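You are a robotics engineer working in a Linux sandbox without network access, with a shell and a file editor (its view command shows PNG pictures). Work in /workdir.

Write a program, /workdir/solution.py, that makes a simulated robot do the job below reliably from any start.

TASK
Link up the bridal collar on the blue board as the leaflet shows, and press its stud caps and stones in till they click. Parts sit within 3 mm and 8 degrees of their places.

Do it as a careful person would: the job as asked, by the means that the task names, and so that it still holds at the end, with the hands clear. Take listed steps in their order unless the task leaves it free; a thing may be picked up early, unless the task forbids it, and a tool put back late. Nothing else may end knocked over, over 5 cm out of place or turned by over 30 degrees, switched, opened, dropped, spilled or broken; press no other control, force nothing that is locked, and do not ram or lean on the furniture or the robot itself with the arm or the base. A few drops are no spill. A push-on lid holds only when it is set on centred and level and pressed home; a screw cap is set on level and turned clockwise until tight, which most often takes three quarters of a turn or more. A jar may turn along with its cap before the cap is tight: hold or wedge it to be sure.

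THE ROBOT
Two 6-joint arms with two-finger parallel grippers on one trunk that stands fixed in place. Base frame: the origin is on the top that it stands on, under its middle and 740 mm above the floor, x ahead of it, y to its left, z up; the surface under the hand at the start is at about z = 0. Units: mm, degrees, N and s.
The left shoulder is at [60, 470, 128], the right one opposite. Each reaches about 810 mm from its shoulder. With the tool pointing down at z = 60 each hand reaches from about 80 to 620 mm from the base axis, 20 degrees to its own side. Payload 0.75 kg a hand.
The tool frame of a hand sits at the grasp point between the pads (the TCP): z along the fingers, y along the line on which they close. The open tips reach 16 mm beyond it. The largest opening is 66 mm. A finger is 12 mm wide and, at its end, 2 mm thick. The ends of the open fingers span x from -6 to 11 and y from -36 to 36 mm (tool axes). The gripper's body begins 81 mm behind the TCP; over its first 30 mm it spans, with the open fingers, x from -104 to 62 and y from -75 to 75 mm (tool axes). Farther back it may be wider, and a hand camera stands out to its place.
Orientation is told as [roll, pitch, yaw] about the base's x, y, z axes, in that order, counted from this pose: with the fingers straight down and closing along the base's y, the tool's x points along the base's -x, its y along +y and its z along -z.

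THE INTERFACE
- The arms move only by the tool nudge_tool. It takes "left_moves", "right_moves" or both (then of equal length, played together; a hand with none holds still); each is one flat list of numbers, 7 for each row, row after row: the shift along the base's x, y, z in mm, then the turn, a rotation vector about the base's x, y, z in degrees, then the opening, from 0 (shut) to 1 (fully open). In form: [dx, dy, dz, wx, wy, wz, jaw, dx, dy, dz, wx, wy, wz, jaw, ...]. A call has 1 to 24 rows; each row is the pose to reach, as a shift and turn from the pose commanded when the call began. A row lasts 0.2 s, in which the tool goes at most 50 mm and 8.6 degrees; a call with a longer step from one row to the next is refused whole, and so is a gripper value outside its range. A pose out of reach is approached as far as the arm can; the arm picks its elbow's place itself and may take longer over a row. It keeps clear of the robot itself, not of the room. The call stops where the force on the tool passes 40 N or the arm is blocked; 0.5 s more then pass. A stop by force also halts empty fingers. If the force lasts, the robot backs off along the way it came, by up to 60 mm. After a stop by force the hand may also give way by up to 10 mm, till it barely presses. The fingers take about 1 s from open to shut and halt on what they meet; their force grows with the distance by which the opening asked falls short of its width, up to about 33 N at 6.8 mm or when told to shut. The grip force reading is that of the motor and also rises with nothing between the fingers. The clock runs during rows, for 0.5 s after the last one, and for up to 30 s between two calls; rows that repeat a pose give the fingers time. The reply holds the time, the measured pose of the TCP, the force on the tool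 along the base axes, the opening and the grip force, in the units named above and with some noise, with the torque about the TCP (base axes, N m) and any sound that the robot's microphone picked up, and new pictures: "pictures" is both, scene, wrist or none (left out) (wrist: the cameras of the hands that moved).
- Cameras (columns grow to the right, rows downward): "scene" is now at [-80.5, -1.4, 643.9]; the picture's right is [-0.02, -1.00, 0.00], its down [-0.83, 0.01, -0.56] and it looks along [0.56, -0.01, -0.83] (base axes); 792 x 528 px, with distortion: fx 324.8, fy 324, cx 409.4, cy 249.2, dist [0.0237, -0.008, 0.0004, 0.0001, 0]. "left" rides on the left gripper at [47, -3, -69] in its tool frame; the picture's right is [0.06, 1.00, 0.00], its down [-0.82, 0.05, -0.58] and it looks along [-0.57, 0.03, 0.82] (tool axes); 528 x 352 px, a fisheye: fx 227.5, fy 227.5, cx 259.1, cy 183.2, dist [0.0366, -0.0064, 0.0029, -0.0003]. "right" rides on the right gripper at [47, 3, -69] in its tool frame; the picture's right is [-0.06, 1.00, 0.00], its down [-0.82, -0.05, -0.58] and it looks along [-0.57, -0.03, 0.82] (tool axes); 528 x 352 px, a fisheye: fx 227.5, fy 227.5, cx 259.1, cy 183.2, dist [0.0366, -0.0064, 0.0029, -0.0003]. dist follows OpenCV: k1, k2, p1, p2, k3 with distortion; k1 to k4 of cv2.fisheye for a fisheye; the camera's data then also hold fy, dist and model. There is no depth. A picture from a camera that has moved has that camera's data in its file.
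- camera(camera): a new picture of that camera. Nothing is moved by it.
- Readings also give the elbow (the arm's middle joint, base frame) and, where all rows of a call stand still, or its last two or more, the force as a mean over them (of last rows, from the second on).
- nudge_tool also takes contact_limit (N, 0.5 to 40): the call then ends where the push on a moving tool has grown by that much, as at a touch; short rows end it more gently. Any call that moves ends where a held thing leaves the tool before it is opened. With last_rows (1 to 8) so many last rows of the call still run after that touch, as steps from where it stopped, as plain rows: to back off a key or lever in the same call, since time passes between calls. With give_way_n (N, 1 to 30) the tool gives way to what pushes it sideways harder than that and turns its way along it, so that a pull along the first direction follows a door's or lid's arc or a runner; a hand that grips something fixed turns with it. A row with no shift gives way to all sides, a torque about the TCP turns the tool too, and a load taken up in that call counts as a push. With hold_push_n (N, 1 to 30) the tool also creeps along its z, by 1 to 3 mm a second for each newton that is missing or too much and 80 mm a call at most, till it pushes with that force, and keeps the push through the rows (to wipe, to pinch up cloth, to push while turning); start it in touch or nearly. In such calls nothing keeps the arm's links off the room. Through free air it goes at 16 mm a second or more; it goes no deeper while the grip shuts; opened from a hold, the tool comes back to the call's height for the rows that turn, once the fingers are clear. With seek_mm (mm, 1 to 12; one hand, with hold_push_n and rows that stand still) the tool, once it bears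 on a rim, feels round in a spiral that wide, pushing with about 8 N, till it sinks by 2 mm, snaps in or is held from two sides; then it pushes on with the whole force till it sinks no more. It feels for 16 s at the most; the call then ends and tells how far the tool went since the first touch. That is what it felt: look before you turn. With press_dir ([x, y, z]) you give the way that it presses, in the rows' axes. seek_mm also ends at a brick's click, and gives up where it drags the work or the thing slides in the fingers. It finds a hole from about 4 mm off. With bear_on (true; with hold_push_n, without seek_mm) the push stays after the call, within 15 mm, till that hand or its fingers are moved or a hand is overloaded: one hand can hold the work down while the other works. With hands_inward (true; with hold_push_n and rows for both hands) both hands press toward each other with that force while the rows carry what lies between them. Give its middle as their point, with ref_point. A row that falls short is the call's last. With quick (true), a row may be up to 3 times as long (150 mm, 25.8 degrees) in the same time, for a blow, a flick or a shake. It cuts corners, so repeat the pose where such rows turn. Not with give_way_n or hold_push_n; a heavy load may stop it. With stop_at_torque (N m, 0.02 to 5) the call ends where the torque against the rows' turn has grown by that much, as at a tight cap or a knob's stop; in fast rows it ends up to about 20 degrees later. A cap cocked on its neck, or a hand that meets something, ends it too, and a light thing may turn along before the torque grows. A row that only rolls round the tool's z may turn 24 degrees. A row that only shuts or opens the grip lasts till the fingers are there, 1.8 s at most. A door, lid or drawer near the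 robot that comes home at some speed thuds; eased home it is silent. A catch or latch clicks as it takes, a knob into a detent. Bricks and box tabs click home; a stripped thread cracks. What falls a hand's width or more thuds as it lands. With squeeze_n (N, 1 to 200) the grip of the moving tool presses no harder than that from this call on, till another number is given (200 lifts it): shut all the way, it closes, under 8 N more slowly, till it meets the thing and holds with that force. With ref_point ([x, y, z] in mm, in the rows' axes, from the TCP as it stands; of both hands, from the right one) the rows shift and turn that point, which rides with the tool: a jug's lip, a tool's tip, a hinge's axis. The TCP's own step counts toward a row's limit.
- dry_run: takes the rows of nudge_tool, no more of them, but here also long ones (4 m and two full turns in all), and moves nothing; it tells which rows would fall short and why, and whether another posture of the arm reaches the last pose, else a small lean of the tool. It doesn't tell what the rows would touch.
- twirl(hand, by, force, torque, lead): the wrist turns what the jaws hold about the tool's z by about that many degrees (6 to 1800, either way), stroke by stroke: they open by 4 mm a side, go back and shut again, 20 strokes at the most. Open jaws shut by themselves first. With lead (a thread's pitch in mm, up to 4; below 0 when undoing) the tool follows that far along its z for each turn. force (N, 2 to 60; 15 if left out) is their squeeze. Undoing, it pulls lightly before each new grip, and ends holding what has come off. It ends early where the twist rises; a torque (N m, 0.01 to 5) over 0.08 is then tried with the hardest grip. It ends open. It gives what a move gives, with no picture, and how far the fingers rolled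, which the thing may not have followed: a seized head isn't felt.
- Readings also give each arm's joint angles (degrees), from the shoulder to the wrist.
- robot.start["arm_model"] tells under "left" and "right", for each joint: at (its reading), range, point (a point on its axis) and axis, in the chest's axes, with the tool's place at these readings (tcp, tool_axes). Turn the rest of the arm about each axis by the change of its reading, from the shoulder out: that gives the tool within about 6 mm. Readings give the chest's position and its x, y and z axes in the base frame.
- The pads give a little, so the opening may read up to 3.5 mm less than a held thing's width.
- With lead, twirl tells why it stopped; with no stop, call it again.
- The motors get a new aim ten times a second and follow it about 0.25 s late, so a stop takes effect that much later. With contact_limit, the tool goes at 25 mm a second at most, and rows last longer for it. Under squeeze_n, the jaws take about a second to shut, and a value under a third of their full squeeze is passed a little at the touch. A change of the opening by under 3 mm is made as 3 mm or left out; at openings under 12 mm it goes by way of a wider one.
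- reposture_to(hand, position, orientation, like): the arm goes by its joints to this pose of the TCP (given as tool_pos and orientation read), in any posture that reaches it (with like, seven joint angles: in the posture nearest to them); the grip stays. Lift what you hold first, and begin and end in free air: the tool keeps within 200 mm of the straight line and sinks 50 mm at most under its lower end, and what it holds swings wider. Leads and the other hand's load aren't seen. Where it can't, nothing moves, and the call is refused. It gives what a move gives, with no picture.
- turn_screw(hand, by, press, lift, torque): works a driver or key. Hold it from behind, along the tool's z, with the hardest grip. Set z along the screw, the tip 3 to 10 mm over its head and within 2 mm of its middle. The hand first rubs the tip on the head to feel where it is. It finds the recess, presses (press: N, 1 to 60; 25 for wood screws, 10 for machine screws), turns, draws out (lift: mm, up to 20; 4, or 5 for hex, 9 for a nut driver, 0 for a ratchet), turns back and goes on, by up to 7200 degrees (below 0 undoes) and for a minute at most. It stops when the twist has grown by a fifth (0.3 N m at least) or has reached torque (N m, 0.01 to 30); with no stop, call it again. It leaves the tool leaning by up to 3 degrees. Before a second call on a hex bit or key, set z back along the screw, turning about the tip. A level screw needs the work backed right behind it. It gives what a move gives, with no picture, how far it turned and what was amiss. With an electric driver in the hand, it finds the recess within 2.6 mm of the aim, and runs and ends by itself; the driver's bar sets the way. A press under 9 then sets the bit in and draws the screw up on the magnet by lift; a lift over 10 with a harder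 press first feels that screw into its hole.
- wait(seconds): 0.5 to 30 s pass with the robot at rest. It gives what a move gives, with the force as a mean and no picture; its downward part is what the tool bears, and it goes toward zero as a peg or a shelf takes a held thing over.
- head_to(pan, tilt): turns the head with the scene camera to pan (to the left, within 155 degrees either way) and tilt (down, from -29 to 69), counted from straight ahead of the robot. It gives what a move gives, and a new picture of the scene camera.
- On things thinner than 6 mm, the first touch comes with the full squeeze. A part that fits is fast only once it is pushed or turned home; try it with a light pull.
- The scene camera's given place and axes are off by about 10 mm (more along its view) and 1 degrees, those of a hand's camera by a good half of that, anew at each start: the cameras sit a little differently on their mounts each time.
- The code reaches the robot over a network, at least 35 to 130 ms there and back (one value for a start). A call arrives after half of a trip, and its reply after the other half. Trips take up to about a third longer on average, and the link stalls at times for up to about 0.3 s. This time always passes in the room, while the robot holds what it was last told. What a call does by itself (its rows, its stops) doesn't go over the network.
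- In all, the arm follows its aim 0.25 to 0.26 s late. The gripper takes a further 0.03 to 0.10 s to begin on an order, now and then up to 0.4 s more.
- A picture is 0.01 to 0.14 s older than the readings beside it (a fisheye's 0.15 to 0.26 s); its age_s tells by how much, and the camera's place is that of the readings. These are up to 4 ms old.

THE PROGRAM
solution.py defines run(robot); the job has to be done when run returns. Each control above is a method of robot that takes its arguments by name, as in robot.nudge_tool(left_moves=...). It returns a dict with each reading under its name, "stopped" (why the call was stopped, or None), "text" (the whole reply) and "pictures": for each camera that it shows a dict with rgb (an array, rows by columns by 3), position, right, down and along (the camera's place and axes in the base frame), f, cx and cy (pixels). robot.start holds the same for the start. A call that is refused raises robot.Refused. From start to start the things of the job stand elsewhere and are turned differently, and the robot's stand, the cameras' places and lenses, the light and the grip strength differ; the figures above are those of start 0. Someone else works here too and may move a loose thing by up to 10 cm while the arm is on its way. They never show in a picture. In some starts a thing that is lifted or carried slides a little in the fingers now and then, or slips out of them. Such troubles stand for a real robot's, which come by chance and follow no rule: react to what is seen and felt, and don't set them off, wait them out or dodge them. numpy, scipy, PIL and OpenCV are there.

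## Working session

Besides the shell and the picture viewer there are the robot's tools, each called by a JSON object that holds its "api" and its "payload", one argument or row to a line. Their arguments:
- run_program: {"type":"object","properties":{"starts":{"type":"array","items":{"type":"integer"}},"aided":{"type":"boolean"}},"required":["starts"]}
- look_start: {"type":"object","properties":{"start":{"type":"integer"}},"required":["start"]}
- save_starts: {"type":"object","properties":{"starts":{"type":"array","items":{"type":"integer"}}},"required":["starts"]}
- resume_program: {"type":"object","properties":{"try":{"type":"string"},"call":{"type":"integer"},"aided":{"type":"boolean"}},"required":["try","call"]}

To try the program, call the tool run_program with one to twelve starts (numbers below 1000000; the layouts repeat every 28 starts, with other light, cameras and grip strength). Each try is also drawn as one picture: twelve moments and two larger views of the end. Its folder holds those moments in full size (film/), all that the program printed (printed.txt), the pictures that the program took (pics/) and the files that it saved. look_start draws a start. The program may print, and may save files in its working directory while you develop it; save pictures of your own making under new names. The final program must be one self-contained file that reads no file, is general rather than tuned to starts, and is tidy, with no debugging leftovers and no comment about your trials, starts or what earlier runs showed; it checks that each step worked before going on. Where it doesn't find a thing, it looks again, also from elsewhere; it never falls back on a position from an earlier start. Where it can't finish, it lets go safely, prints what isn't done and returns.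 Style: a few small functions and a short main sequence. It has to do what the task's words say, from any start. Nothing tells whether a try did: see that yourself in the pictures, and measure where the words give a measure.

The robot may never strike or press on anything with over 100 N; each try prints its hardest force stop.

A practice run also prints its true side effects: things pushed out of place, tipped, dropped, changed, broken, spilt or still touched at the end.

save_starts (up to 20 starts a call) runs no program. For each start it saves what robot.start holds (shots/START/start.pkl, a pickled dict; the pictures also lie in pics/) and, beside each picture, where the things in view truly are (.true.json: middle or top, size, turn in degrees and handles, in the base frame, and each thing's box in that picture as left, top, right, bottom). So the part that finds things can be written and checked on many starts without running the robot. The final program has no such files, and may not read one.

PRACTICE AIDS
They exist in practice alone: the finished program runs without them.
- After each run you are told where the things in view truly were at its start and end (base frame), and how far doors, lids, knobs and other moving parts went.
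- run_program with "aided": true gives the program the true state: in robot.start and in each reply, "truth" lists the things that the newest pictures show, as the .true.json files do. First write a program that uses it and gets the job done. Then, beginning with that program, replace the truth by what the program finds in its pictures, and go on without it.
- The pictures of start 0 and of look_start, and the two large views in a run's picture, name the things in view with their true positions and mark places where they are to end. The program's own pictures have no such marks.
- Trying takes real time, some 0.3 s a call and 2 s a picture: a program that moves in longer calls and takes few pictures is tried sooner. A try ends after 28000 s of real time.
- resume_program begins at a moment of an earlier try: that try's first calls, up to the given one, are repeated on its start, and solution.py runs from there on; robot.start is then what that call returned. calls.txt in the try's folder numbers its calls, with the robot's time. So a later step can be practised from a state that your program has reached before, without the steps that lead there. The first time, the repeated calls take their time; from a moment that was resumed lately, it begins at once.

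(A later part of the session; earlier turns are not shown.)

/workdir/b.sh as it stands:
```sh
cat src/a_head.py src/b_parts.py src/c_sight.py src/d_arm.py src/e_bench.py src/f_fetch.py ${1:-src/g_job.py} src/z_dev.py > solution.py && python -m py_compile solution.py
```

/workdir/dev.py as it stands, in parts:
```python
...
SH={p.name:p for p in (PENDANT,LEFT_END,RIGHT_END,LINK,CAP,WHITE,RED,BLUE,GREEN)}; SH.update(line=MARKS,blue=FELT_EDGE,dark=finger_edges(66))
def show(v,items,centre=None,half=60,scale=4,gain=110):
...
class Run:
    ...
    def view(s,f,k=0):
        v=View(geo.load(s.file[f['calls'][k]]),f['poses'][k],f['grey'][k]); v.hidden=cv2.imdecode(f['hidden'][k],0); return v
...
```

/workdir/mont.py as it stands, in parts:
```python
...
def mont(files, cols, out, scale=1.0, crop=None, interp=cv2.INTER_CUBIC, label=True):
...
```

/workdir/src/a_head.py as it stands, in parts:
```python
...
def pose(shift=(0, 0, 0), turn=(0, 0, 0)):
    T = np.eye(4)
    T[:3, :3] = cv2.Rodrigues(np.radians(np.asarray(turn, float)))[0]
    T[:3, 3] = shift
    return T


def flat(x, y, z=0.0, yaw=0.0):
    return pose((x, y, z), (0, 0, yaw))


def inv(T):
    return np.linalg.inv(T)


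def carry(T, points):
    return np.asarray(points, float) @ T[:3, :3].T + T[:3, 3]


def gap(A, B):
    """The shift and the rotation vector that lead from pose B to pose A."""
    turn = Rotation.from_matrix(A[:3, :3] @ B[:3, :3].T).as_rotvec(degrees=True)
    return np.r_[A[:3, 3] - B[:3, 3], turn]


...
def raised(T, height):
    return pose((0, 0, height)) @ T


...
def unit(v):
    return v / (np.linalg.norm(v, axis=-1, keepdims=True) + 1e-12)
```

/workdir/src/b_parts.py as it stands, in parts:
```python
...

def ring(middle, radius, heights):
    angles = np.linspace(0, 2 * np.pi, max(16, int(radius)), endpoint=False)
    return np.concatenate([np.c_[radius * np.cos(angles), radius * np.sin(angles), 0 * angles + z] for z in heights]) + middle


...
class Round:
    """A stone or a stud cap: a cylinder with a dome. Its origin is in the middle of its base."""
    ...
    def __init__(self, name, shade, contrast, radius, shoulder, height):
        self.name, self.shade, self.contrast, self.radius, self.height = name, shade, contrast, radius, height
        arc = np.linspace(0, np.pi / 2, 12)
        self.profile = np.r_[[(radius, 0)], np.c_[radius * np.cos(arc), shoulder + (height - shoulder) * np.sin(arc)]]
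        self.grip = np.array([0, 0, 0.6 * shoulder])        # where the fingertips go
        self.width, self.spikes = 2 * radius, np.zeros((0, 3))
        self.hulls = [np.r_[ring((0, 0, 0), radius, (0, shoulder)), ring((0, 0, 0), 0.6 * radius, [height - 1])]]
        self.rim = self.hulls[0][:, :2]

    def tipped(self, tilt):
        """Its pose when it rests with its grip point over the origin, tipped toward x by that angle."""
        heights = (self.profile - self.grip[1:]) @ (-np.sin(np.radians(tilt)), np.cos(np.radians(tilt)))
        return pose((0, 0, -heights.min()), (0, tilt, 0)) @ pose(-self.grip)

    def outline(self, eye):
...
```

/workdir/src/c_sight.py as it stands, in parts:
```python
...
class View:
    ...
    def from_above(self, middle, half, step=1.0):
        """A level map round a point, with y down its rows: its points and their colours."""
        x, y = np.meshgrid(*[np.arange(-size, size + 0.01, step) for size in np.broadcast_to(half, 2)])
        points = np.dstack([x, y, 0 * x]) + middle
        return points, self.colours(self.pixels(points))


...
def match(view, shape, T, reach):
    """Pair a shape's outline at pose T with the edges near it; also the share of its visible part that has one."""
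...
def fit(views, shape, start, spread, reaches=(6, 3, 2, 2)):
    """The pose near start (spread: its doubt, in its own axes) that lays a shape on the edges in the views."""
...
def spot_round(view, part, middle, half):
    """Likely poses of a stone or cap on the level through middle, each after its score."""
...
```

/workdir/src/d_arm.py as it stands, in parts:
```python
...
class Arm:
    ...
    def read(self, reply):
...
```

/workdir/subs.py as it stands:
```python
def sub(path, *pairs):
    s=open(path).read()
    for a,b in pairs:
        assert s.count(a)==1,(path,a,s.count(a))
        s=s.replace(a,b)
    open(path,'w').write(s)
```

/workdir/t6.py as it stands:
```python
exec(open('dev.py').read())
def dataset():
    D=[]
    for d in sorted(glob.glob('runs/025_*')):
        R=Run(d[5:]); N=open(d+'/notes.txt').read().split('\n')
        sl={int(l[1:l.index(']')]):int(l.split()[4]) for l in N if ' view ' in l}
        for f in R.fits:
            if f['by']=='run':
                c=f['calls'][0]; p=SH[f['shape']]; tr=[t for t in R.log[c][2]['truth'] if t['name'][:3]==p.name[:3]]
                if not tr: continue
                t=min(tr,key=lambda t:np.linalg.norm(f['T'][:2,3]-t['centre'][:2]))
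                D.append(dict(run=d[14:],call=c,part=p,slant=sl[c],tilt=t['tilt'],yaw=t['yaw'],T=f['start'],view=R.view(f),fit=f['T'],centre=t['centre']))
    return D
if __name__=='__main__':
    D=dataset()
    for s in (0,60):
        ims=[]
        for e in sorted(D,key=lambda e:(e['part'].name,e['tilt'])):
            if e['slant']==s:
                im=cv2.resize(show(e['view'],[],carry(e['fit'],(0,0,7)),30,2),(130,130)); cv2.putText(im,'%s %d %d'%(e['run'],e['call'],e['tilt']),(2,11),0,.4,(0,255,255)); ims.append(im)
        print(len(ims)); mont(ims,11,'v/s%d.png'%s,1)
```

View /workdir/v/s0.png

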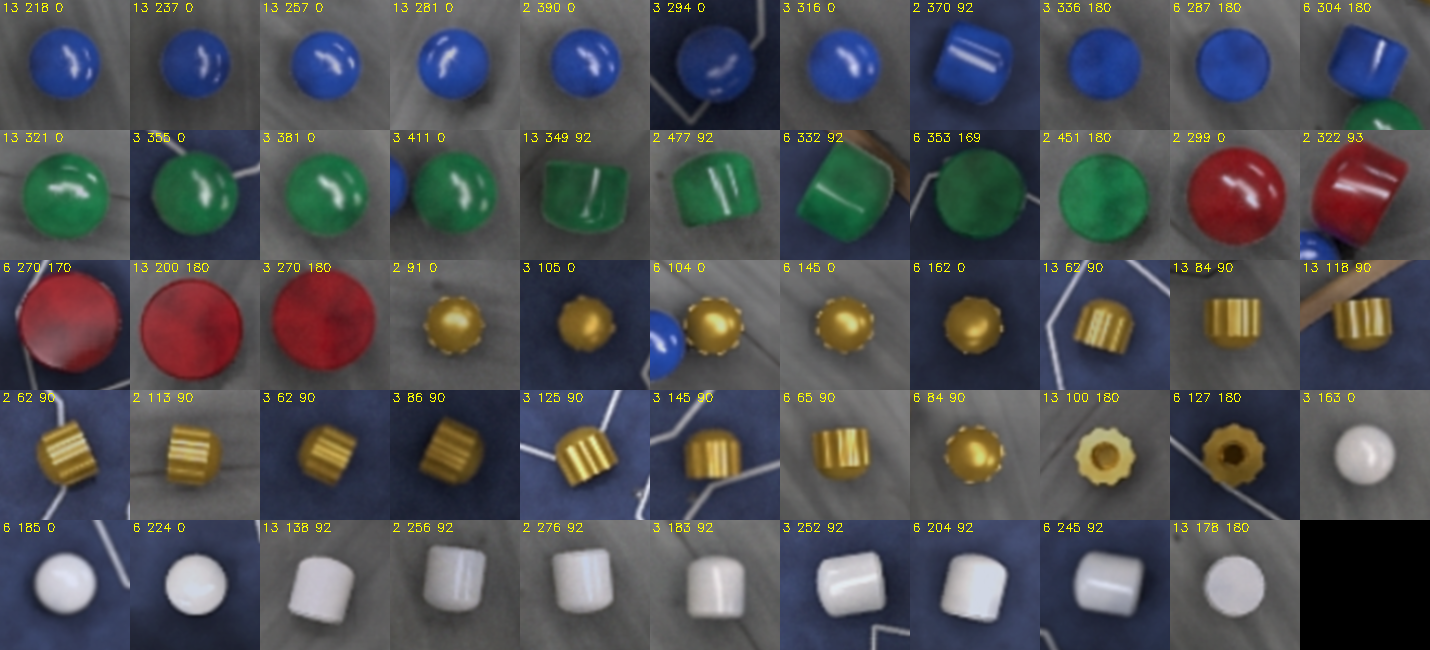

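View /workdir/v/s60.png

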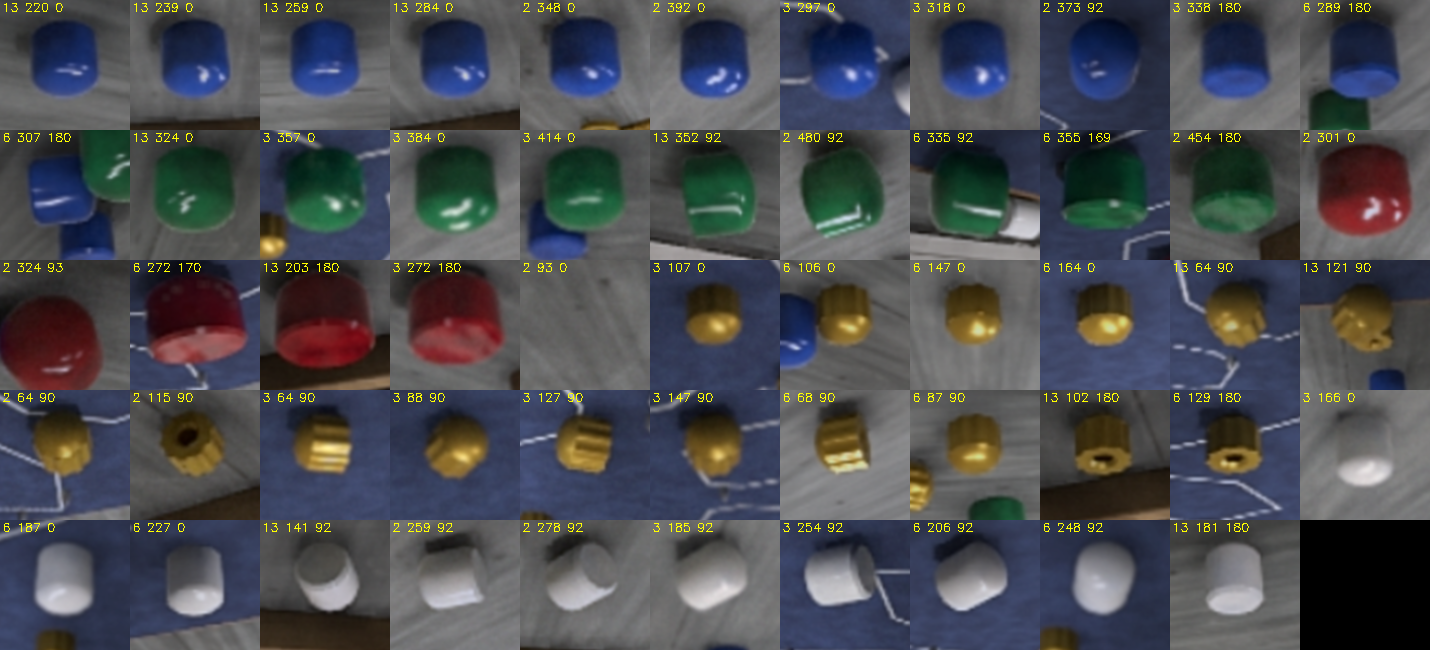

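```bash
cd /workdir && cat > t7.py <<'E'
exec(open('t6.py').read().split("if __name__")[0])
def outline(self, eye):
    sight = unit(eye - (0, 0, self.height / 2))
    across = unit(np.cross((1e-6, 0, 1), sight))
    angles = np.linspace(0, 2 * np.pi, 61)[:, None]
    out = np.cos(angles) * across + np.sin(angles) * np.cross(sight, across)
    farthest = self.profile[(np.c_[np.hypot(*out.T[:2]), out[:, 2]] @ self.profile.T).argmax(1)]
    corners = np.c_[unit(out[:, :2]) * farthest[:, :1], farthest[:, 1]]
    run = np.r_[0, np.linalg.norm(np.cross(np.diff(corners, axis=0), sight), axis=1).cumsum()]
    points = np.transpose([np.interp(np.linspace(0, run[-1], 60, endpoint=False), run, c) for c in corners.T])
    return points, unit(np.roll(points, -1, 0) - np.roll(points, 1, 0))
if len(sys.argv)>1: Round.outline=outline
def agreement(view, part, T):
    _, points, pixels, normals, _ = match(view, part, T, 3)
    miss = ((pixels - view.pixels(carry(T, points))) * normals).sum(1)
    return np.exp(-(miss - np.median(miss)) ** 2 / 0.5).sum()/60
D=[e for e in dataset() if e['slant']==0]; ims=[]; t0=time.time()
for e in sorted(D,key=lambda e:(e['part'].name,e['tilt'])):
    v,p=e['view'],e['part']; T=e['fit']
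    T=spot_round(v,p,e['T'][:3,3],30)[0][1] if np.linalg.norm(gap(T,e['T']))>30 else T
    S,_=fit([v],p,T,(3,3,2,0,0,0)); a=agreement(v,p,S)
    L=[fit([v],p,T@flat(0,0,0,yaw)@p.tipped(90),(2,3,3,10,0,0),(4,2,2))[0] for yaw in range(0,360,20)]
    sc=[agreement(v,p,X) for X in L]; k=int(np.argmax(sc)); ax=L[k][:3,2]
    rev=max([s for s,X in zip(sc,L) if X[:3,2]@ax<0.7]+[0])
    pts,col=v.from_above(S[:3,3]+(0,0,p.height-2),p.radius,0.5); r=np.linalg.norm(pts[...,:2]-S[:2,3],axis=-1)/p.radius
    m=col.mean(-1); ins=m[r<0.7]
    print(e['run'],e['call'],p.name,e['tilt'],'stand %.2f lie %.2f other %.2f'%(a,sc[k],rev),'LIE' if sc[k]>a else '   ','glint %.2f'%((ins.max()-np.median(ins))/np.median(ins)),'bore %.2f'%(np.median(m[r<0.3])/np.median(m[(r>0.5)&(r<0.8)])),'med %.2f'%np.median(ins))
    im=cv2.resize(show(v,[(p,L[k] if sc[k]>a else S)]+([(np.array([[0,0,z] for z in range(10,22)]),L[k])] if sc[k]>a else []),carry(e['fit'],(0,0,7)),30,2),(130,130)); cv2.putText(im,'%s %d %d'%(e['run'],e['call'],e['tilt']),(2,11),0,.4,(0,255,255)); ims.append(im)
mont(ims,11,'v/a.png',1); print(time.time()-t0)
E
python t7.py new 2>&1 | grep -v Warn
```

```text
13 218 blue stone 0 stand 0.87 lie 0.41 other 0.39     glint 1.26 bore 1.15 med 0.75
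13 237 blue stone 0 stand 0.73 lie 0.40 other 0.40     glint 1.22 bore 1.11 med 0.65
13 257 blue stone 0 stand 0.86 lie 0.41 other 0.38     glint 1.06 bore 1.27 med 0.83
13 281 blue stone 0 stand 0.87 lie 0.38 other 0.38     glint 1.10 bore 1.12 med 0.85
2 390 blue stone 0 stand 0.83 lie 0.42 other 0.40     glint 1.34 bore 1.18 med 0.78
3 294 blue stone 0 stand 0.79 lie 0.41 other 0.38     glint 1.11 bore 1.12 med 0.54
3 316 blue stone 0 stand 0.84 lie 0.40 other 0.39     glint 1.41 bore 1.23 med 0.81
2 370 blue stone 92 stand 0.39 lie 0.64 other 0.58 LIE glint 1.08 bore 1.41 med 0.77
3 336 blue stone 180 stand 0.83 lie 0.42 other 0.38     glint 0.12 bore 1.01 med 0.70
6 287 blue stone 180 stand 0.82 lie 0.38 other 0.38     glint 0.10 bore 1.00 med 0.78
6 304 blue stone 180 stand 0.32 lie 0.91 other 0.49 LIE glint 1.52 bore 1.07 med 0.73
13 321 green stone 0 stand 0.19 lie 0.34 other 0.31 LIE glint 1.69 bore 1.53 med 0.67
3 355 green stone 0 stand 0.74 lie 0.36 other 0.34     glint 2.10 bore 1.12 med 0.59
3 381 green stone 0 stand 0.80 lie 0.31 other 0.29     glint 1.75 bore 1.13 med 0.67
3 411 green stone 0 stand 0.85 lie 0.32 other 0.31     glint 1.72 bore 1.24 med 0.60
13 349 green stone 92 stand 0.30 lie 0.83 other 0.39 LIE glint 1.72 bore 1.06 med 0.49
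2 477 green stone 92 stand 0.28 lie 0.67 other 0.41 LIE glint 1.50 bore 1.23 med 0.64
6 332 green stone 92 stand 0.27 lie 0.65 other 0.38 LIE glint 1.23 bore 1.11 med 0.58
6 353 green stone 169 stand 0.70 lie 0.33 other 0.32     glint 0.18 bore 1.00 med 0.47
2 451 green stone 180 stand 0.77 lie 0.33 other 0.31     glint 0.21 bore 0.93 med 0.63
2 299 red stone 0 stand 0.77 lie 0.30 other 0.27     glint 2.20 bore 1.20 med 0.58
2 322 red stone 93 stand 0.20 lie 0.64 other 0.36 LIE glint 2.14 bore 1.51 med 0.56
6 270 red stone 170 stand 0.65 lie 0.32 other 0.30     glint 0.26 bore 1.13 med 0.81
13 200 red stone 180 stand 0.76 lie 0.29 other 0.26     glint 0.15 bore 1.00 med 0.68
3 270 red stone 180 stand 0.72 lie 0.30 other 0.28     glint 0.16 bore 1.00 med 0.57
2 91 stud cap 0 stand 0.86 lie 0.52 other 0.51     glint 0.85 bore 1.83 med 0.88
3 105 stud cap 0 stand 0.84 lie 0.54 other 0.54     glint 0.83 bore 1.37 med 0.81
6 104 stud cap 0 stand 0.65 lie 0.55 other 0.49     glint 0.93 bore 2.00 med 0.92
6 145 stud cap 0 stand 0.82 lie 0.53 other 0.50     glint 0.95 bore 1.85 med 0.89
6 162 stud cap 0 stand 0.86 lie 0.51 other 0.50     glint 0.92 bore 1.54 med 0.79
13 62 stud cap 90 stand 0.49 lie 0.88 other 0.55 LIE glint 0.28 bore 1.30 med 1.19
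13 84 stud cap 90 stand 0.45 lie 0.93 other 0.46 LIE glint 0.44 bore 1.43 med 1.04
13 118 stud cap 90 stand 0.38 lie 0.86 other 0.52 LIE glint 0.54 bore 1.08 med 1.05
2 62 stud cap 90 stand 0.41 lie 0.87 other 0.50 LIE glint 0.41 bore 1.50 med 1.18
2 113 stud cap 90 stand 0.45 lie 0.76 other 0.53 LIE glint 0.43 bore 1.59 med 1.12
3 62 stud cap 90 stand 0.54 lie 0.81 other 0.55 LIE glint 0.44 bore 1.53 med 0.95
3 86 stud cap 90 stand 0.47 lie 0.76 other 0.50 LIE glint 0.38 bore 1.25 med 0.75
3 125 stud cap 90 stand 0.49 lie 0.80 other 0.51 LIE glint 0.55 bore 1.19 med 1.23
3 145 stud cap 90 stand 0.47 lie 0.86 other 0.50 LIE glint 0.36 bore 1.48 med 1.23
6 65 stud cap 90 stand 0.49 lie 0.93 other 0.67 LIE glint 0.43 bore 1.40 med 1.17
6 84 stud cap 90 stand 0.82 lie 0.54 other 0.52     glint 0.85 bore 1.89 med 0.90
13 100 stud cap 180 stand 0.79 lie 0.54 other 0.51     glint 0.46 bore 0.57 med 1.03
6 127 stud cap 180 stand 0.79 lie 0.50 other 0.49     glint 0.48 bore 0.30 med 0.62
3 163 white stone 0 stand 0.89 lie 0.40 other 0.39     glint 0.22 bore 1.08 med 1.73
6 185 white stone 0 stand 0.27 lie 0.38 other 0.30 LIE glint 0.09 bore 1.05 med 1.93
6 224 white stone 0 stand 0.87 lie 0.38 other 0.37     glint 0.04 bore 1.06 med 1.91
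13 138 white stone 92 stand 0.35 lie 0.88 other 0.60 LIE glint 0.02 bore 1.02 med 1.78
2 256 white stone 92 stand 0.40 lie 0.90 other 0.57 LIE glint 0.17 bore 1.10 med 1.53
2 276 white stone 92 stand 0.31 lie 0.73 other 0.63 LIE glint 0.09 bore 1.07 med 1.77
3 183 white stone 92 stand 0.41 lie 0.85 other 0.65 LIE glint 0.17 bore 1.11 med 1.79
3 252 white stone 92 stand 0.38 lie 0.88 other 0.58 LIE glint 0.13 bore 1.11 med 1.88
6 204 white stone 92 stand 0.26 lie 0.75 other 0.57 LIE glint 0.01 bore 1.03 med 1.97
6 245 white stone 92 stand 0.38 lie 0.74 other 0.66 LIE glint 0.21 bore 1.12 med 1.68
13 178 white stone 180 stand 0.82 lie 0.41 other 0.39     glint 0.03 bore 1.01 med 1.70
13.579410791397095
```

View /workdir/v/a.png

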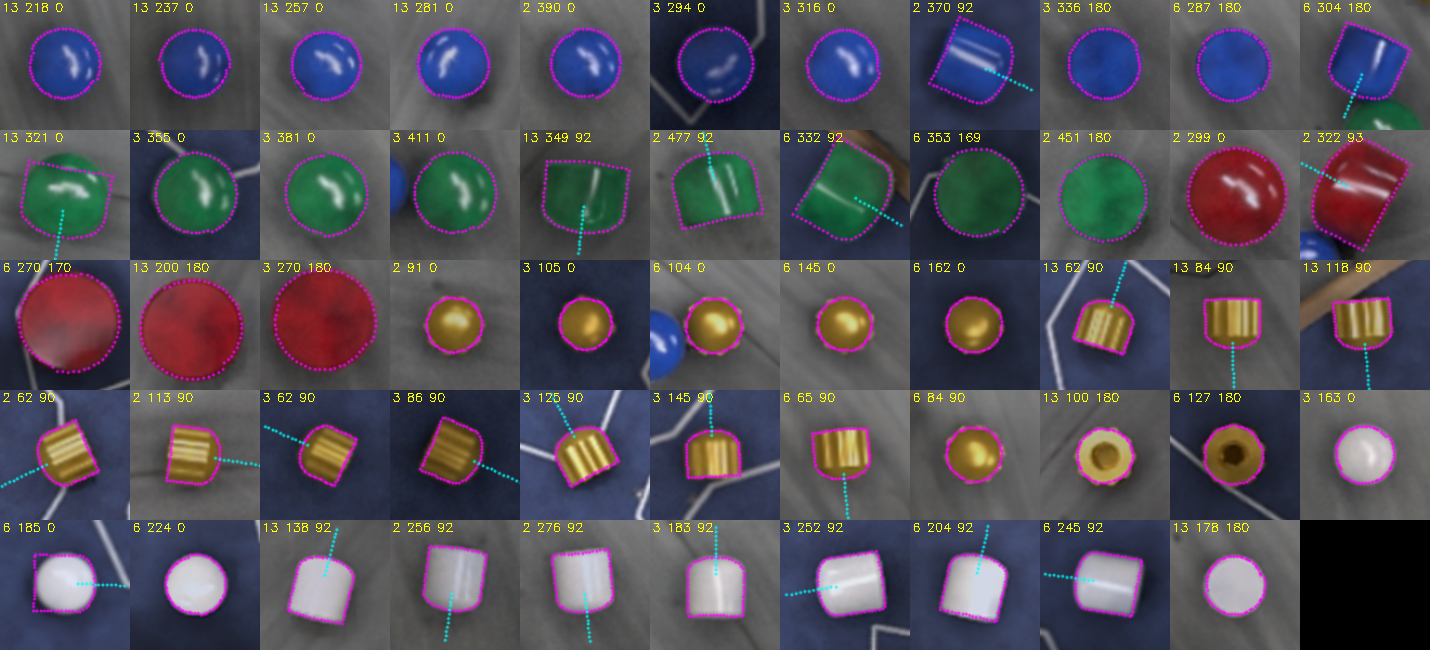

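```bash
cd /workdir && python - <<'E'
from subs import sub
sub('src/b_parts.py',
('''        sight = unit(eye - (0, 0, self.height / 2))
        across = unit(np.cross((1e-6, 0, 1), sight))
        angles = np.linspace(0, 2 * np.pi, 60, endpoint=False)[:, None]
        out = np.cos(angles) * across + np.sin(angles) * np.cross(sight, across)
        farthest = self.profile[(np.c_[np.hypot(*out.T[:2]), out[:, 2]] @ self.profile.T).argmax(1)]
        return np.c_[unit(out[:, :2]) * farthest[:, :1], farthest[:, 1]], np.cross(sight, out)
''','''        across = unit(np.cross((1e-6, 0, 1), eye))
        rays = (self.surface - eye) @ np.transpose([across, np.cross(unit(eye), across), -unit(eye)])
        seen = rays[:, :2] / rays[:, 2:]
        hull = np.pad(cv2.convexHull(np.float32(seen), returnPoints=False).ravel(), (0, 1), "wrap")
        run = np.r_[0, np.linalg.norm(np.diff(seen[hull], axis=0), axis=1).cumsum()]
        points = np.transpose([np.interp(np.arange(60) / 60, run / run[-1], axis) for axis in self.surface[hull].T])
        return points, unit(np.roll(points, -1, 0) - np.roll(points, 1, 0))
'''),
('''        self.profile = np.r_[[(radius, 0)], np.c_[radius * np.cos(arc), shoulder + (height - shoulder) * np.sin(arc)]]
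''','''        profile = [(radius, 0), *zip(radius * np.cos(arc), shoulder + (height - shoulder) * np.sin(arc))]
        self.surface = np.concatenate([ring((0, 0, 0), r, [z], 48) for r, z in profile])
'''),
('''        heights = (self.profile - self.grip[1:]) @ (-np.sin(np.radians(tilt)), np.cos(np.radians(tilt)))
        return pose((0, 0, -heights.min()), (0, tilt, 0)) @ pose(-self.grip)
''','''        T = pose(turn=(0, tilt, 0)) @ pose(-self.grip)
        return raised(T, -carry(T, self.surface)[:, 2].min())
'''),
('''def ring(middle, radius, heights):
    angles = np.linspace(0, 2 * np.pi, max(16, int(radius)), endpoint=False)
''','''def ring(middle, radius, heights, count=16):
    angles = np.linspace(0, 2 * np.pi, max(count, int(radius)), endpoint=False)
'''))
s=open('t7.py').read()
a=s.index('def outline'); b=s.index('def agreement')
s=s[:a]+s[b:]
s=s.replace("'med %.2f'%np.median(ins))","'med %.2f'%np.median(ins),'| %.2f %.2f %.2f'%(m[r<0.45].mean()-m[(r>0.7)&(r<0.85)].mean(),col.min(-1)[r<0.6].max()-np.median(col.min(-1)[(r>0.7)&(r<0.85)]), np.percentile(m[r<0.4],90)/np.median(m[(r>0.7)&(r<0.85)])))")
open('t7.py','w').write(s)
E
python t7.py 2>&1 | grep -v Warn; cat > t8.py <<'E'
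exec(open('dev.py').read())
import warnings; warnings.simplefilter('ignore')
out={}
for n in ('021_start3','021_start4','022_start13','022_start23','022_start6','022_start1'):
    R=Run(n)
    for f in R.fits:
        p=SH[f['shape']]
        if isinstance(p,Round) and f['share']>0.6:
            v=R.view(f); T,s=fit([v],p,f['start'],f['spread'],(6,3,3,2,2))
            d=(inv(v.T)@T)[:3,3]-(inv(v.T)@f['T'])[:3,3]
            out.setdefault((p.name,f['by'][:4]),[]).append([*d,s-f['share'],s])
for k,v in sorted(out.items()):
    v=np.array(v); print(k,len(v),np.median(v,0),v.std(0),abs(v[:,:3]).max().round(2),v[:,4].min().round(2))
E
python t8.py
```

```text
13 218 blue stone 0 stand 0.99 lie 0.40 other 0.39     glint 1.28 bore 1.18 med 0.76 | 0.27 1.29 2.22
13 237 blue stone 0 stand 0.99 lie 0.41 other 0.40     glint 1.20 bore 1.11 med 0.66 | 0.22 0.95 2.13
13 257 blue stone 0 stand 0.98 lie 0.41 other 0.39     glint 1.06 bore 1.24 med 0.84 | 0.29 1.27 2.08
13 281 blue stone 0 stand 0.99 lie 0.39 other 0.38     glint 1.11 bore 1.17 med 0.85 | 0.31 1.39 2.07
2 390 blue stone 0 stand 0.96 lie 0.41 other 0.41     glint 1.33 bore 1.25 med 0.78 | 0.31 1.30 2.22
3 294 blue stone 0 stand 0.90 lie 0.40 other 0.40     glint 1.03 bore 1.17 med 0.55 | 0.16 0.69 1.88
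3 316 blue stone 0 stand 0.97 lie 0.41 other 0.39     glint 1.40 bore 1.16 med 0.81 | 0.31 1.42 2.22
2 370 blue stone 92 stand 0.39 lie 0.87 other 0.57 LIE glint 1.08 bore 1.43 med 0.78 | 0.30 1.17 2.28
3 336 blue stone 180 stand 0.98 lie 0.40 other 0.39     glint 0.12 bore 1.00 med 0.70 | -0.01 0.03 1.06
6 287 blue stone 180 stand 0.98 lie 0.38 other 0.38     glint 0.09 bore 0.98 med 0.78 | -0.02 0.03 1.04
6 304 blue stone 180 stand 0.41 lie 0.89 other 0.54 LIE glint 1.51 bore 1.05 med 0.73 | 0.15 1.37 1.77
13 321 green stone 0 stand 0.98 lie 0.31 other 0.31     glint 1.69 bore 1.27 med 0.66 | 0.29 1.41 2.54
3 355 green stone 0 stand 0.90 lie 0.36 other 0.32     glint 2.04 bore 1.21 med 0.59 | 0.29 1.42 2.73
3 381 green stone 0 stand 0.96 lie 0.30 other 0.30     glint 1.69 bore 1.27 med 0.67 | 0.32 1.37 2.58
3 411 green stone 0 stand 0.95 lie 0.34 other 0.31     glint 1.64 bore 1.39 med 0.60 | 0.31 1.22 2.59
13 349 green stone 92 stand 0.27 lie 0.80 other 0.47 LIE glint 1.75 bore 1.05 med 0.49 | 0.09 0.98 1.69
2 477 green stone 92 stand 0.30 lie 0.83 other 0.35 LIE glint 1.45 bore 1.25 med 0.64 | 0.25 1.10 2.36
6 332 green stone 92 stand 0.31 lie 0.72 other 0.42 LIE glint 1.19 bore 1.06 med 0.59 | 0.15 0.76 1.85
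6 353 green stone 169 stand 0.93 lie 0.37 other 0.36     glint 0.20 bore 0.98 med 0.47 | -0.01 0.07 1.14
2 451 green stone 180 stand 0.97 lie 0.35 other 0.33     glint 0.22 bore 0.94 med 0.63 | -0.05 0.07 1.05
2 299 red stone 0 stand 0.97 lie 0.27 other 0.25     glint 2.15 bore 1.18 med 0.58 | 0.29 1.49 2.80
2 322 red stone 93 stand 0.30 lie 0.88 other 0.39 LIE glint 2.08 bore 1.48 med 0.56 | 0.30 1.36 2.99
6 270 red stone 170 stand 0.92 lie 0.31 other 0.30     glint 0.24 bore 1.13 med 0.81 | 0.11 0.36 1.20
13 200 red stone 180 stand 0.98 lie 0.31 other 0.30     glint 0.15 bore 1.01 med 0.68 | -0.01 0.10 1.06
3 270 red stone 180 stand 0.97 lie 0.29 other 0.29     glint 0.16 bore 0.99 med 0.57 | -0.02 0.06 1.05
2 91 stud cap 0 stand 0.90 lie 0.54 other 0.52     glint 0.84 bore 1.79 med 0.89 | 0.49 1.07 2.25
3 105 stud cap 0 stand 0.87 lie 0.54 other 0.53     glint 0.82 bore 1.45 med 0.81 | 0.39 0.48 2.12
6 104 stud cap 0 stand 0.68 lie 0.53 other 0.50     glint 0.92 bore 1.92 med 0.93 | 0.60 1.18 2.35
6 145 stud cap 0 stand 0.88 lie 0.55 other 0.53     glint 0.91 bore 1.91 med 0.91 | 0.56 1.04 2.27
6 162 stud cap 0 stand 0.91 lie 0.51 other 0.51     glint 0.90 bore 1.61 med 0.80 | 0.44 0.65 2.23
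13 62 stud cap 90 stand 0.53 lie 0.92 other 0.53 LIE glint 0.28 bore 1.30 med 1.18 | 0.33 0.75 1.78
13 84 stud cap 90 stand 0.48 lie 0.93 other 0.50 LIE glint 0.45 bore 1.40 med 1.04 | 0.21 0.79 1.70
13 118 stud cap 90 stand 0.52 lie 0.93 other 0.51 LIE glint 0.61 bore 1.19 med 1.00 | 0.21 0.97 1.92
2 62 stud cap 90 stand 0.45 lie 0.90 other 0.49 LIE glint 0.41 bore 1.49 med 1.17 | 0.34 0.92 1.85
2 113 stud cap 90 stand 0.54 lie 0.87 other 0.54 LIE glint 0.45 bore 1.62 med 1.10 | 0.34 0.91 1.81
3 62 stud cap 90 stand 0.51 lie 0.89 other 0.53 LIE glint 0.41 bore 1.53 med 0.96 | 0.31 0.40 1.76
3 86 stud cap 90 stand 0.49 lie 0.89 other 0.51 LIE glint 0.40 bore 1.28 med 0.75 | 0.20 0.28 1.58
3 125 stud cap 90 stand 0.55 lie 0.92 other 0.50 LIE glint 0.53 bore 1.19 med 1.24 | 0.30 1.09 1.85
3 145 stud cap 90 stand 0.51 lie 0.88 other 0.49 LIE glint 0.37 bore 1.46 med 1.20 | 0.37 0.80 1.72
6 65 stud cap 90 stand 0.51 lie 0.93 other 0.69 LIE glint 0.45 bore 1.38 med 1.17 | 0.28 0.99 1.90
6 84 stud cap 90 stand 0.84 lie 0.55 other 0.53     glint 0.82 bore 1.92 med 0.92 | 0.53 0.83 2.21
13 100 stud cap 180 stand 0.84 lie 0.54 other 0.51     glint 0.46 bore 0.57 med 1.03 | -0.65 0.23 0.63
6 127 stud cap 180 stand 0.83 lie 0.50 other 0.50     glint 0.49 bore 0.31 med 0.61 | -0.38 0.10 0.74
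3 163 white stone 0 stand 0.99 lie 0.32 other 0.32     glint 0.22 bore 1.08 med 1.74 | 0.21 0.51 1.25
6 185 white stone 0 stand 0.99 lie 0.31 other 0.30     glint 0.09 bore 1.05 med 1.94 | 0.17 0.24 1.14
6 224 white stone 0 stand 0.99 lie 0.30 other 0.30     glint 0.03 bore 1.05 med 1.92 | 0.14 0.12 1.10
13 138 white stone 92 stand 0.35 lie 0.90 other 0.65 LIE glint 0.02 bore 1.02 med 1.78 | 0.08 0.07 1.04
2 256 white stone 92 stand 0.36 lie 0.93 other 0.62 LIE glint 0.17 bore 1.08 med 1.53 | 0.19 0.30 1.20
2 276 white stone 92 stand 0.32 lie 0.94 other 0.63 LIE glint 0.09 bore 1.05 med 1.77 | 0.17 0.19 1.14
3 183 white stone 92 stand 0.36 lie 0.94 other 0.62 LIE glint 0.17 bore 1.12 med 1.80 | 0.23 0.44 1.25
3 252 white stone 92 stand 0.32 lie 0.92 other 0.62 LIE glint 0.13 bore 1.09 med 1.88 | 0.21 0.33 1.20
6 204 white stone 92 stand 0.32 lie 0.92 other 0.63 LIE glint 0.01 bore 1.03 med 1.97 | 0.15 0.08 1.07
6 245 white stone 92 stand 0.37 lie 0.89 other 0.66 LIE glint 0.20 bore 1.12 med 1.69 | 0.22 0.44 1.28
13 178 white stone 180 stand 0.93 lie 0.35 other 0.33     glint 0.03 bore 1.00 med 1.69 | 0.00 0.05 1.03
14.57629108428955
('blue stone', '<gen') 59 [ 0.01 -0.01 -0.01  0.    0.93] [0.04 0.03 0.02 0.03 0.15] 0.14 0.59
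('blue stone', 'meas') 34 [ 0.01 -0.01 -0.    0.    0.99] [0.1  0.07 0.05 0.02 0.07] 0.28 0.73
('green stone', '<gen') 47 [ 0.01 -0.02 -0.01  0.    0.94] [0.08 0.06 0.04 0.03 0.09] 0.35 0.69
('green stone', 'meas') 26 [-0.    0.01  0.01  0.    0.93] [0.05 0.09 0.06 0.02 0.1 ] 0.32 0.67
('red stone', '<gen') 28 [ 0.01 -0.01 -0.01  0.    1.  ] [0.04 0.02 0.01 0.02 0.05] 0.11 0.8
('red stone', 'meas') 14 [0.02 0.02 0.01 0.   0.97] [0.04 0.07 0.02 0.01 0.06] 0.22 0.78
('stud cap', '<gen') 96 [ 0.01 -0.01 -0.    0.    1.  ] [0.02 0.01 0.01 0.03 0.07] 0.08 0.66
('stud cap', 'meas') 49 [-0.   -0.01 -0.01  0.    1.  ] [0.14 0.03 0.02 0.02 0.05] 0.99 0.76
('white stone', '<gen') 48 [-0.01 -0.   -0.    0.    1.  ] [0.02 0.01 0.01 0.03 0.07] 0.04 0.76
('white stone', 'meas') 24 [ 0.01 -0.   -0.    0.    1.  ] [0.01 0.01 0.   0.   0.03] 0.03 0.87
```

```bash
cd /workdir && wc -l src/*.py && cat b.sh && cat src/a_head.py src/b_parts.py
```

```text
   73 src/a_head.py
  154 src/b_parts.py
  166 src/c_sight.py
  205 src/d_arm.py
  129 src/e_bench.py
  208 src/f_fetch.py
  128 src/g_job.py
   52 src/x_drop.py
   27 src/x_dry.py
   60 src/z_dev.py
 1202 total
cat src/a_head.py src/b_parts.py src/c_sight.py src/d_arm.py src/e_bench.py src/f_fetch.py ${1:-src/g_job.py} src/z_dev.py > solution.py && python -m py_compile solution.py
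"""Link up the bridal collar on the blue board, then press in its stud caps and stones.

The arm readings are too coarse for this work, so each hand camera is first tied to its own
fingertips and to the board. Every part is then measured in the fingers and steered onto its place.
Lengths are in mm, angles in degrees, poses are 4 x 4 matrices.
"""
import copy
import itertools

import cv2
import numpy as np
from scipy import ndimage, optimize
from scipy.spatial.transform import Rotation


class Trouble(Exception):
    """A step did not work."""


# ---------------------------------------------------------------- poses

def pose(shift=(0, 0, 0), turn=(0, 0, 0)):
    T = np.eye(4)
    T[:3, :3] = cv2.Rodrigues(np.radians(np.asarray(turn, float)))[0]
    T[:3, 3] = shift
    return T


def flat(x, y, z=0.0, yaw=0.0):
    return pose((x, y, z), (0, 0, yaw))


def inv(T):
    return np.linalg.inv(T)


def carry(T, points):
    return np.asarray(points, float) @ T[:3, :3].T + T[:3, 3]


def gap(A, B):
    """The shift and the rotation vector that lead from pose B to pose A."""
    turn = Rotation.from_matrix(A[:3, :3] @ B[:3, :3].T).as_rotvec(degrees=True)
    return np.r_[A[:3, 3] - B[:3, 3], turn]


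def yaw_of(T):
    return np.degrees(np.arctan2(T[1, 0], T[0, 0]))


def tilt_of(T):
    return np.degrees(np.arccos(np.clip(T[2, 2], -1, 1)))


def apart(A, B):
    return np.linalg.norm(A[:2, 3] - B[:2, 3])


def on_level(T, height):
    return flat(*T[:2, 3], height, yaw_of(T))


def raised(T, height):
    return pose((0, 0, height)) @ T


def backed(T, length):
    return T @ pose((0, 0, length))


def unit(v):
    return v / (np.linalg.norm(v, axis=-1, keepdims=True) + 1e-12)

# ---------------------------------------------------------------- the kit

FELT, FELT_HEIGHT = np.array([124.15, 104.45]), 16.0        # half sizes; the board's x is to the right
LUG, BEZEL_TOP, BEZEL_FLOOR, STUD_TOP, CAP_SEAT = 26.5, 7.5, 2.2, 11.0, 4.5
SHADES = {"gold": (0.5, 0.5, -1), "red": (1, -1, 0), "green": (-1, 1, 0), "blue": (-1, 0, 1),
          "white": (0.2, 0.2, 0.6), "dark": (-0.33, -0.33, -0.33)}


def along_sides(corners, step):
    """Points on the sides of a closed polygon, clear of its corners, each with its side's direction."""
    points, ways = [], []
    for a, b in zip(corners, np.roll(corners, -1, 0)):
        count = int(np.linalg.norm(b - a) / step)
        points += list(np.linspace(a, b, count + 1)[1:-1])
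        ways += [unit(b - a)] * (count - 1)
    return np.array(points), np.array(ways)


def ring(middle, radius, heights, count=16):
    angles = np.linspace(0, 2 * np.pi, max(count, int(radius)), endpoint=False)
    return np.concatenate([np.c_[radius * np.cos(angles), radius * np.sin(angles), 0 * angles + z] for z in heights]) + middle


class Drawing:
    """Lines that look the same from everywhere. As in all outlines, the inside is to the left of their way."""
    blur = 1

    def __init__(self, shade, points, ways):
        self.shade, self.points, self.ways = shade, points, ways

    def outline(self, eye):
        return self.points, self.ways


class Round:
    """A stone or a stud cap: a cylinder with a dome. Its origin is in the middle of its base."""
    blur = 2.5                                              # px; the gloss washes its outline out

    def __init__(self, name, shade, contrast, radius, shoulder, height):
        self.name, self.shade, self.contrast, self.radius, self.height = name, shade, contrast, radius, height
        arc = np.linspace(0, np.pi / 2, 12)
        profile = [(radius, 0), *zip(radius * np.cos(arc), shoulder + (height - shoulder) * np.sin(arc))]
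        self.surface = np.concatenate([ring((0, 0, 0), r, [z], 48) for r, z in profile])
        self.grip = np.array([0, 0, 0.6 * shoulder])        # where the fingertips go
        self.width, self.spikes = 2 * radius, np.zeros((0, 3))
        self.hulls = [np.r_[ring((0, 0, 0), radius, (0, shoulder)), ring((0, 0, 0), 0.6 * radius, [height - 1])]]
        self.rim = self.hulls[0][:, :2]

    def tipped(self, tilt):
        """Its pose when it rests with its grip point over the origin, tipped toward x by that angle."""
        T = pose(turn=(0, tilt, 0)) @ pose(-self.grip)
        return raised(T, -carry(T, self.surface)[:, 2].min())

    def outline(self, eye):
        across = unit(np.cross((1e-6, 0, 1), eye))
        rays = (self.surface - eye) @ np.transpose([across, np.cross(unit(eye), across), -unit(eye)])
        seen = rays[:, :2] / rays[:, 2:]
        hull = np.pad(cv2.convexHull(np.float32(seen), returnPoints=False).ravel(), (0, 1), "wrap")
        run = np.r_[0, np.linalg.norm(np.diff(seen[hull], axis=0), axis=1).cumsum()]
        points = np.transpose([np.interp(np.arange(60) / 60, run / run[-1], axis) for axis in self.surface[hull].T])
        return points, unit(np.roll(points, -1, 0) - np.roll(points, 1, 0))


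class Plate:
    """A gold plate. Its origin is under the middle of the line through its lugs, and its tip points along -y."""
    shade, height, blur = "gold", STUD_TOP, 1

    def __init__(self, name, flank, bezels, studs=(), eyes=(), wire=0):
        self.name, self.width = name, 2 * bezels[0][0].radius + 3.2
        self.grip = np.array([0, bezels[0][1], 3.7])        # it is held by the wall of its first bezel
        self.bezels = [(stone, flat(0, y, BEZEL_FLOOR)) for stone, y in bezels]
        self.studs = [(CAP, flat(side * LUG, 0, CAP_SEAT)) for side in studs]
        self.spikes = np.concatenate([ring((0, y, 0), stone.radius + 1.6, [BEZEL_TOP]) for stone, y in bezels[1:]]
                                     + [ring((side * LUG, 0, 0), 2, [STUD_TOP]) for side in studs]
                                     + [ring((side * 23, 0, 0), 5, [CAP_SEAT + 1]) for side in eyes])
        half = np.array([(11, 12), (17, 3)] + flank, float)
        self.corners = np.r_[half, (half * (-1, 1))[-2::-1]]
        self.stencil = self.draw(studs + eyes, eyes, wire)
        rims = [rim[:, 0] / 10 - 80 for rim in cv2.findContours(self.stencil, cv2.RETR_LIST, cv2.CHAIN_APPROX_NONE)[0]]
        self.rim = np.concatenate([rim[::18] for rim in rims])
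        self.ways = np.concatenate([unit(np.roll(rim, 7, 0) - np.roll(rim, -7, 0))[::18] for rim in rims])
        self.top = np.where(abs(self.rim[:, 0]) > 17.5, 4.4 if eyes else 2.0, 2.0) + 0.5 * (self.rim[:, 0] * wire > 17.5)
        self.distances = cv2.distanceTransform(1 - self.stencil, cv2.DIST_L2, 5)[::10, ::10] / 10
        flanks = (self.rim[:, 0] < -17.5, abs(self.rim[:, 0]) <= 17.5, self.rim[:, 0] > 17.5)
        self.hulls = [np.r_[np.insert(self.rim[flank], 2, 0, 1), np.insert(self.rim[flank], 2, 4, 1)] for flank in flanks]

    def distance(self, points):
        """The least distance from the plate's area to some points in its frame."""
        x, y = np.clip(points[:, :2] + 80.5, 0, 159).astype(int).T
        return self.distances[y, x].min()

    def draw(self, lugs, eyes, wire):
        """The plate's area at ten pixels to the mm, with its origin in the middle."""
        def at(*points):
            return np.round((np.array(points) + 80) * 10).astype(np.int32)
        stencil = np.zeros((1600, 1600), np.uint8)
        cv2.fillPoly(stencil, [at(*self.corners)], 1)
        for side in lugs:
            cv2.line(stencil, *at((0, 0), (side * LUG, 0)), 1, 78)
            cv2.circle(stencil, *at((side * LUG, 0)), 65, 1, -1)
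        for side in eyes:
            cv2.circle(stencil, *at((side * LUG, 0)), 24, 0, -1)
        if wire:
            bow = np.array([(16, -2.6), (25.8, -0.8), (35.7, 2.6), (45.6, 7.2), (57, 14.4), (60.9, 17.4)]) * (wire, 1)
            cv2.polylines(stencil, [at(*bow[:-1])], False, 1, 30)
            cv2.circle(stencil, *at(bow[-1]), 55, 1, -1)
            cv2.circle(stencil, *at(bow[-1]), 25, 0, -1)
        return stencil

    def outline(self, eye):
        facing = ((eye[:2] - self.rim) * self.ways[:, ::-1] * (1, -1)).sum(1) > 0
        return np.c_[self.rim, self.top - 0.7 * facing], np.c_[self.ways, 0 * self.top]


CAP = Round("stud cap", "gold", 0.45, 6.2, 7.0, 11.0)
WHITE = Round("white stone", "white", 0.75, 6.5, 10.5, 14.0)
RED = Round("red stone", "red", 0.6, 11.0, 10.5, 16.0)
BLUE = Round("blue stone", "blue", 0.45, 8.0, 10.5, 15.0)
GREEN = Round("green stone", "green", 0.22, 9.5, 10.5, 16.0)
SHORT, LONG = [(17, -18), (0, -38)], [(17, -22), (11, -64), (0, -74)]
PENDANT = Plate("pendant plate", LONG, [(WHITE, -32.8), (WHITE, -55.9), (RED, -5.8)], studs=(-1, 1))
LEFT_END = Plate("left end plate", SHORT, [(BLUE, -7.9)], studs=(1,), wire=-1)
RIGHT_END = Plate("right end plate", SHORT, [(BLUE, -7.9)], studs=(-1,), wire=1)
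LINK = Plate("link plate", SHORT, [(GREEN, -7.9)], eyes=(-1, 1))

PLACES = {"pendant": (PENDANT, flat(0, -23.2)),
          "right end": (RIGHT_END, flat(83.06, 28.68, yaw=64)), "left end": (LEFT_END, flat(-83.06, 28.68, yaw=-64)),
          "right link": (LINK, flat(48.97, -9.14, yaw=32)), "left link": (LINK, flat(-48.97, -9.14, yaw=-32))}
FELT_EDGE = Drawing("blue", *along_sides(np.array([(1, 1, 0), (-1, 1, 0), (-1, -1, 0), (1, -1, 0)]) * np.r_[FELT, 0], 6))
MARKS = Drawing("line", *np.concatenate([along_sides(carry(place, np.insert(plate.corners, 2, 0, 1)), 2.5)
                                         for plate, place in PLACES.values()], 1))

# A hand's frame lies between its fingertips: z up the fingers, y along their travel, x away from its camera.
FINGER_EDGES = (((-5.64, 3.01, 2.27), (-14.28, 22.4, 46.29), 20), ((0.7, -0.02, 0.01), (-3.62, 0.06, -0.14), 5),
                ((27.83, 6.46, 63.15), (5.97, 0.37, 3.69), 30))
FINGER_HULL = np.array([(4.7, 0, 0), (-4.9, 0, 0), (-5.2, 2, 0), (-14.3, 22.4, 46.3), (-20, 40, 59), (3, 60, 77),
                        (33, 8, 77)])


def finger_edges(opening):
    points = np.concatenate([np.linspace(*edge) for edge in FINGER_EDGES]) + (0, opening / 2, 0)
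    ways = np.concatenate([[unit(np.subtract(a, b))] * count for a, b, count in FINGER_EDGES])
    return Drawing("dark", np.r_[points, points * (1, -1, 1)], np.r_[ways, ways * (-1, 1, -1)])


def clearance(hand, opening, points):
    """The least distance from a hand's fingers, body and camera to some points."""
    x, y, z = carry(inv(hand), points).T
    fingers = np.max([abs(y) - opening / 2 - 2 - 0.44 * z, x - 5 - 0.38 * z, -x - 5 - 0.2 * z, -z, z - 97], 0)
    body = np.max([abs(y) - 75, x - 107, -x - 60, 97 - z], 0)
    camera = np.max([abs(y) - 25, x + 25, -x - 66, 68 - z], 0)
    return min(fingers.min(), body.min() - 8, camera.min() - 8)
```

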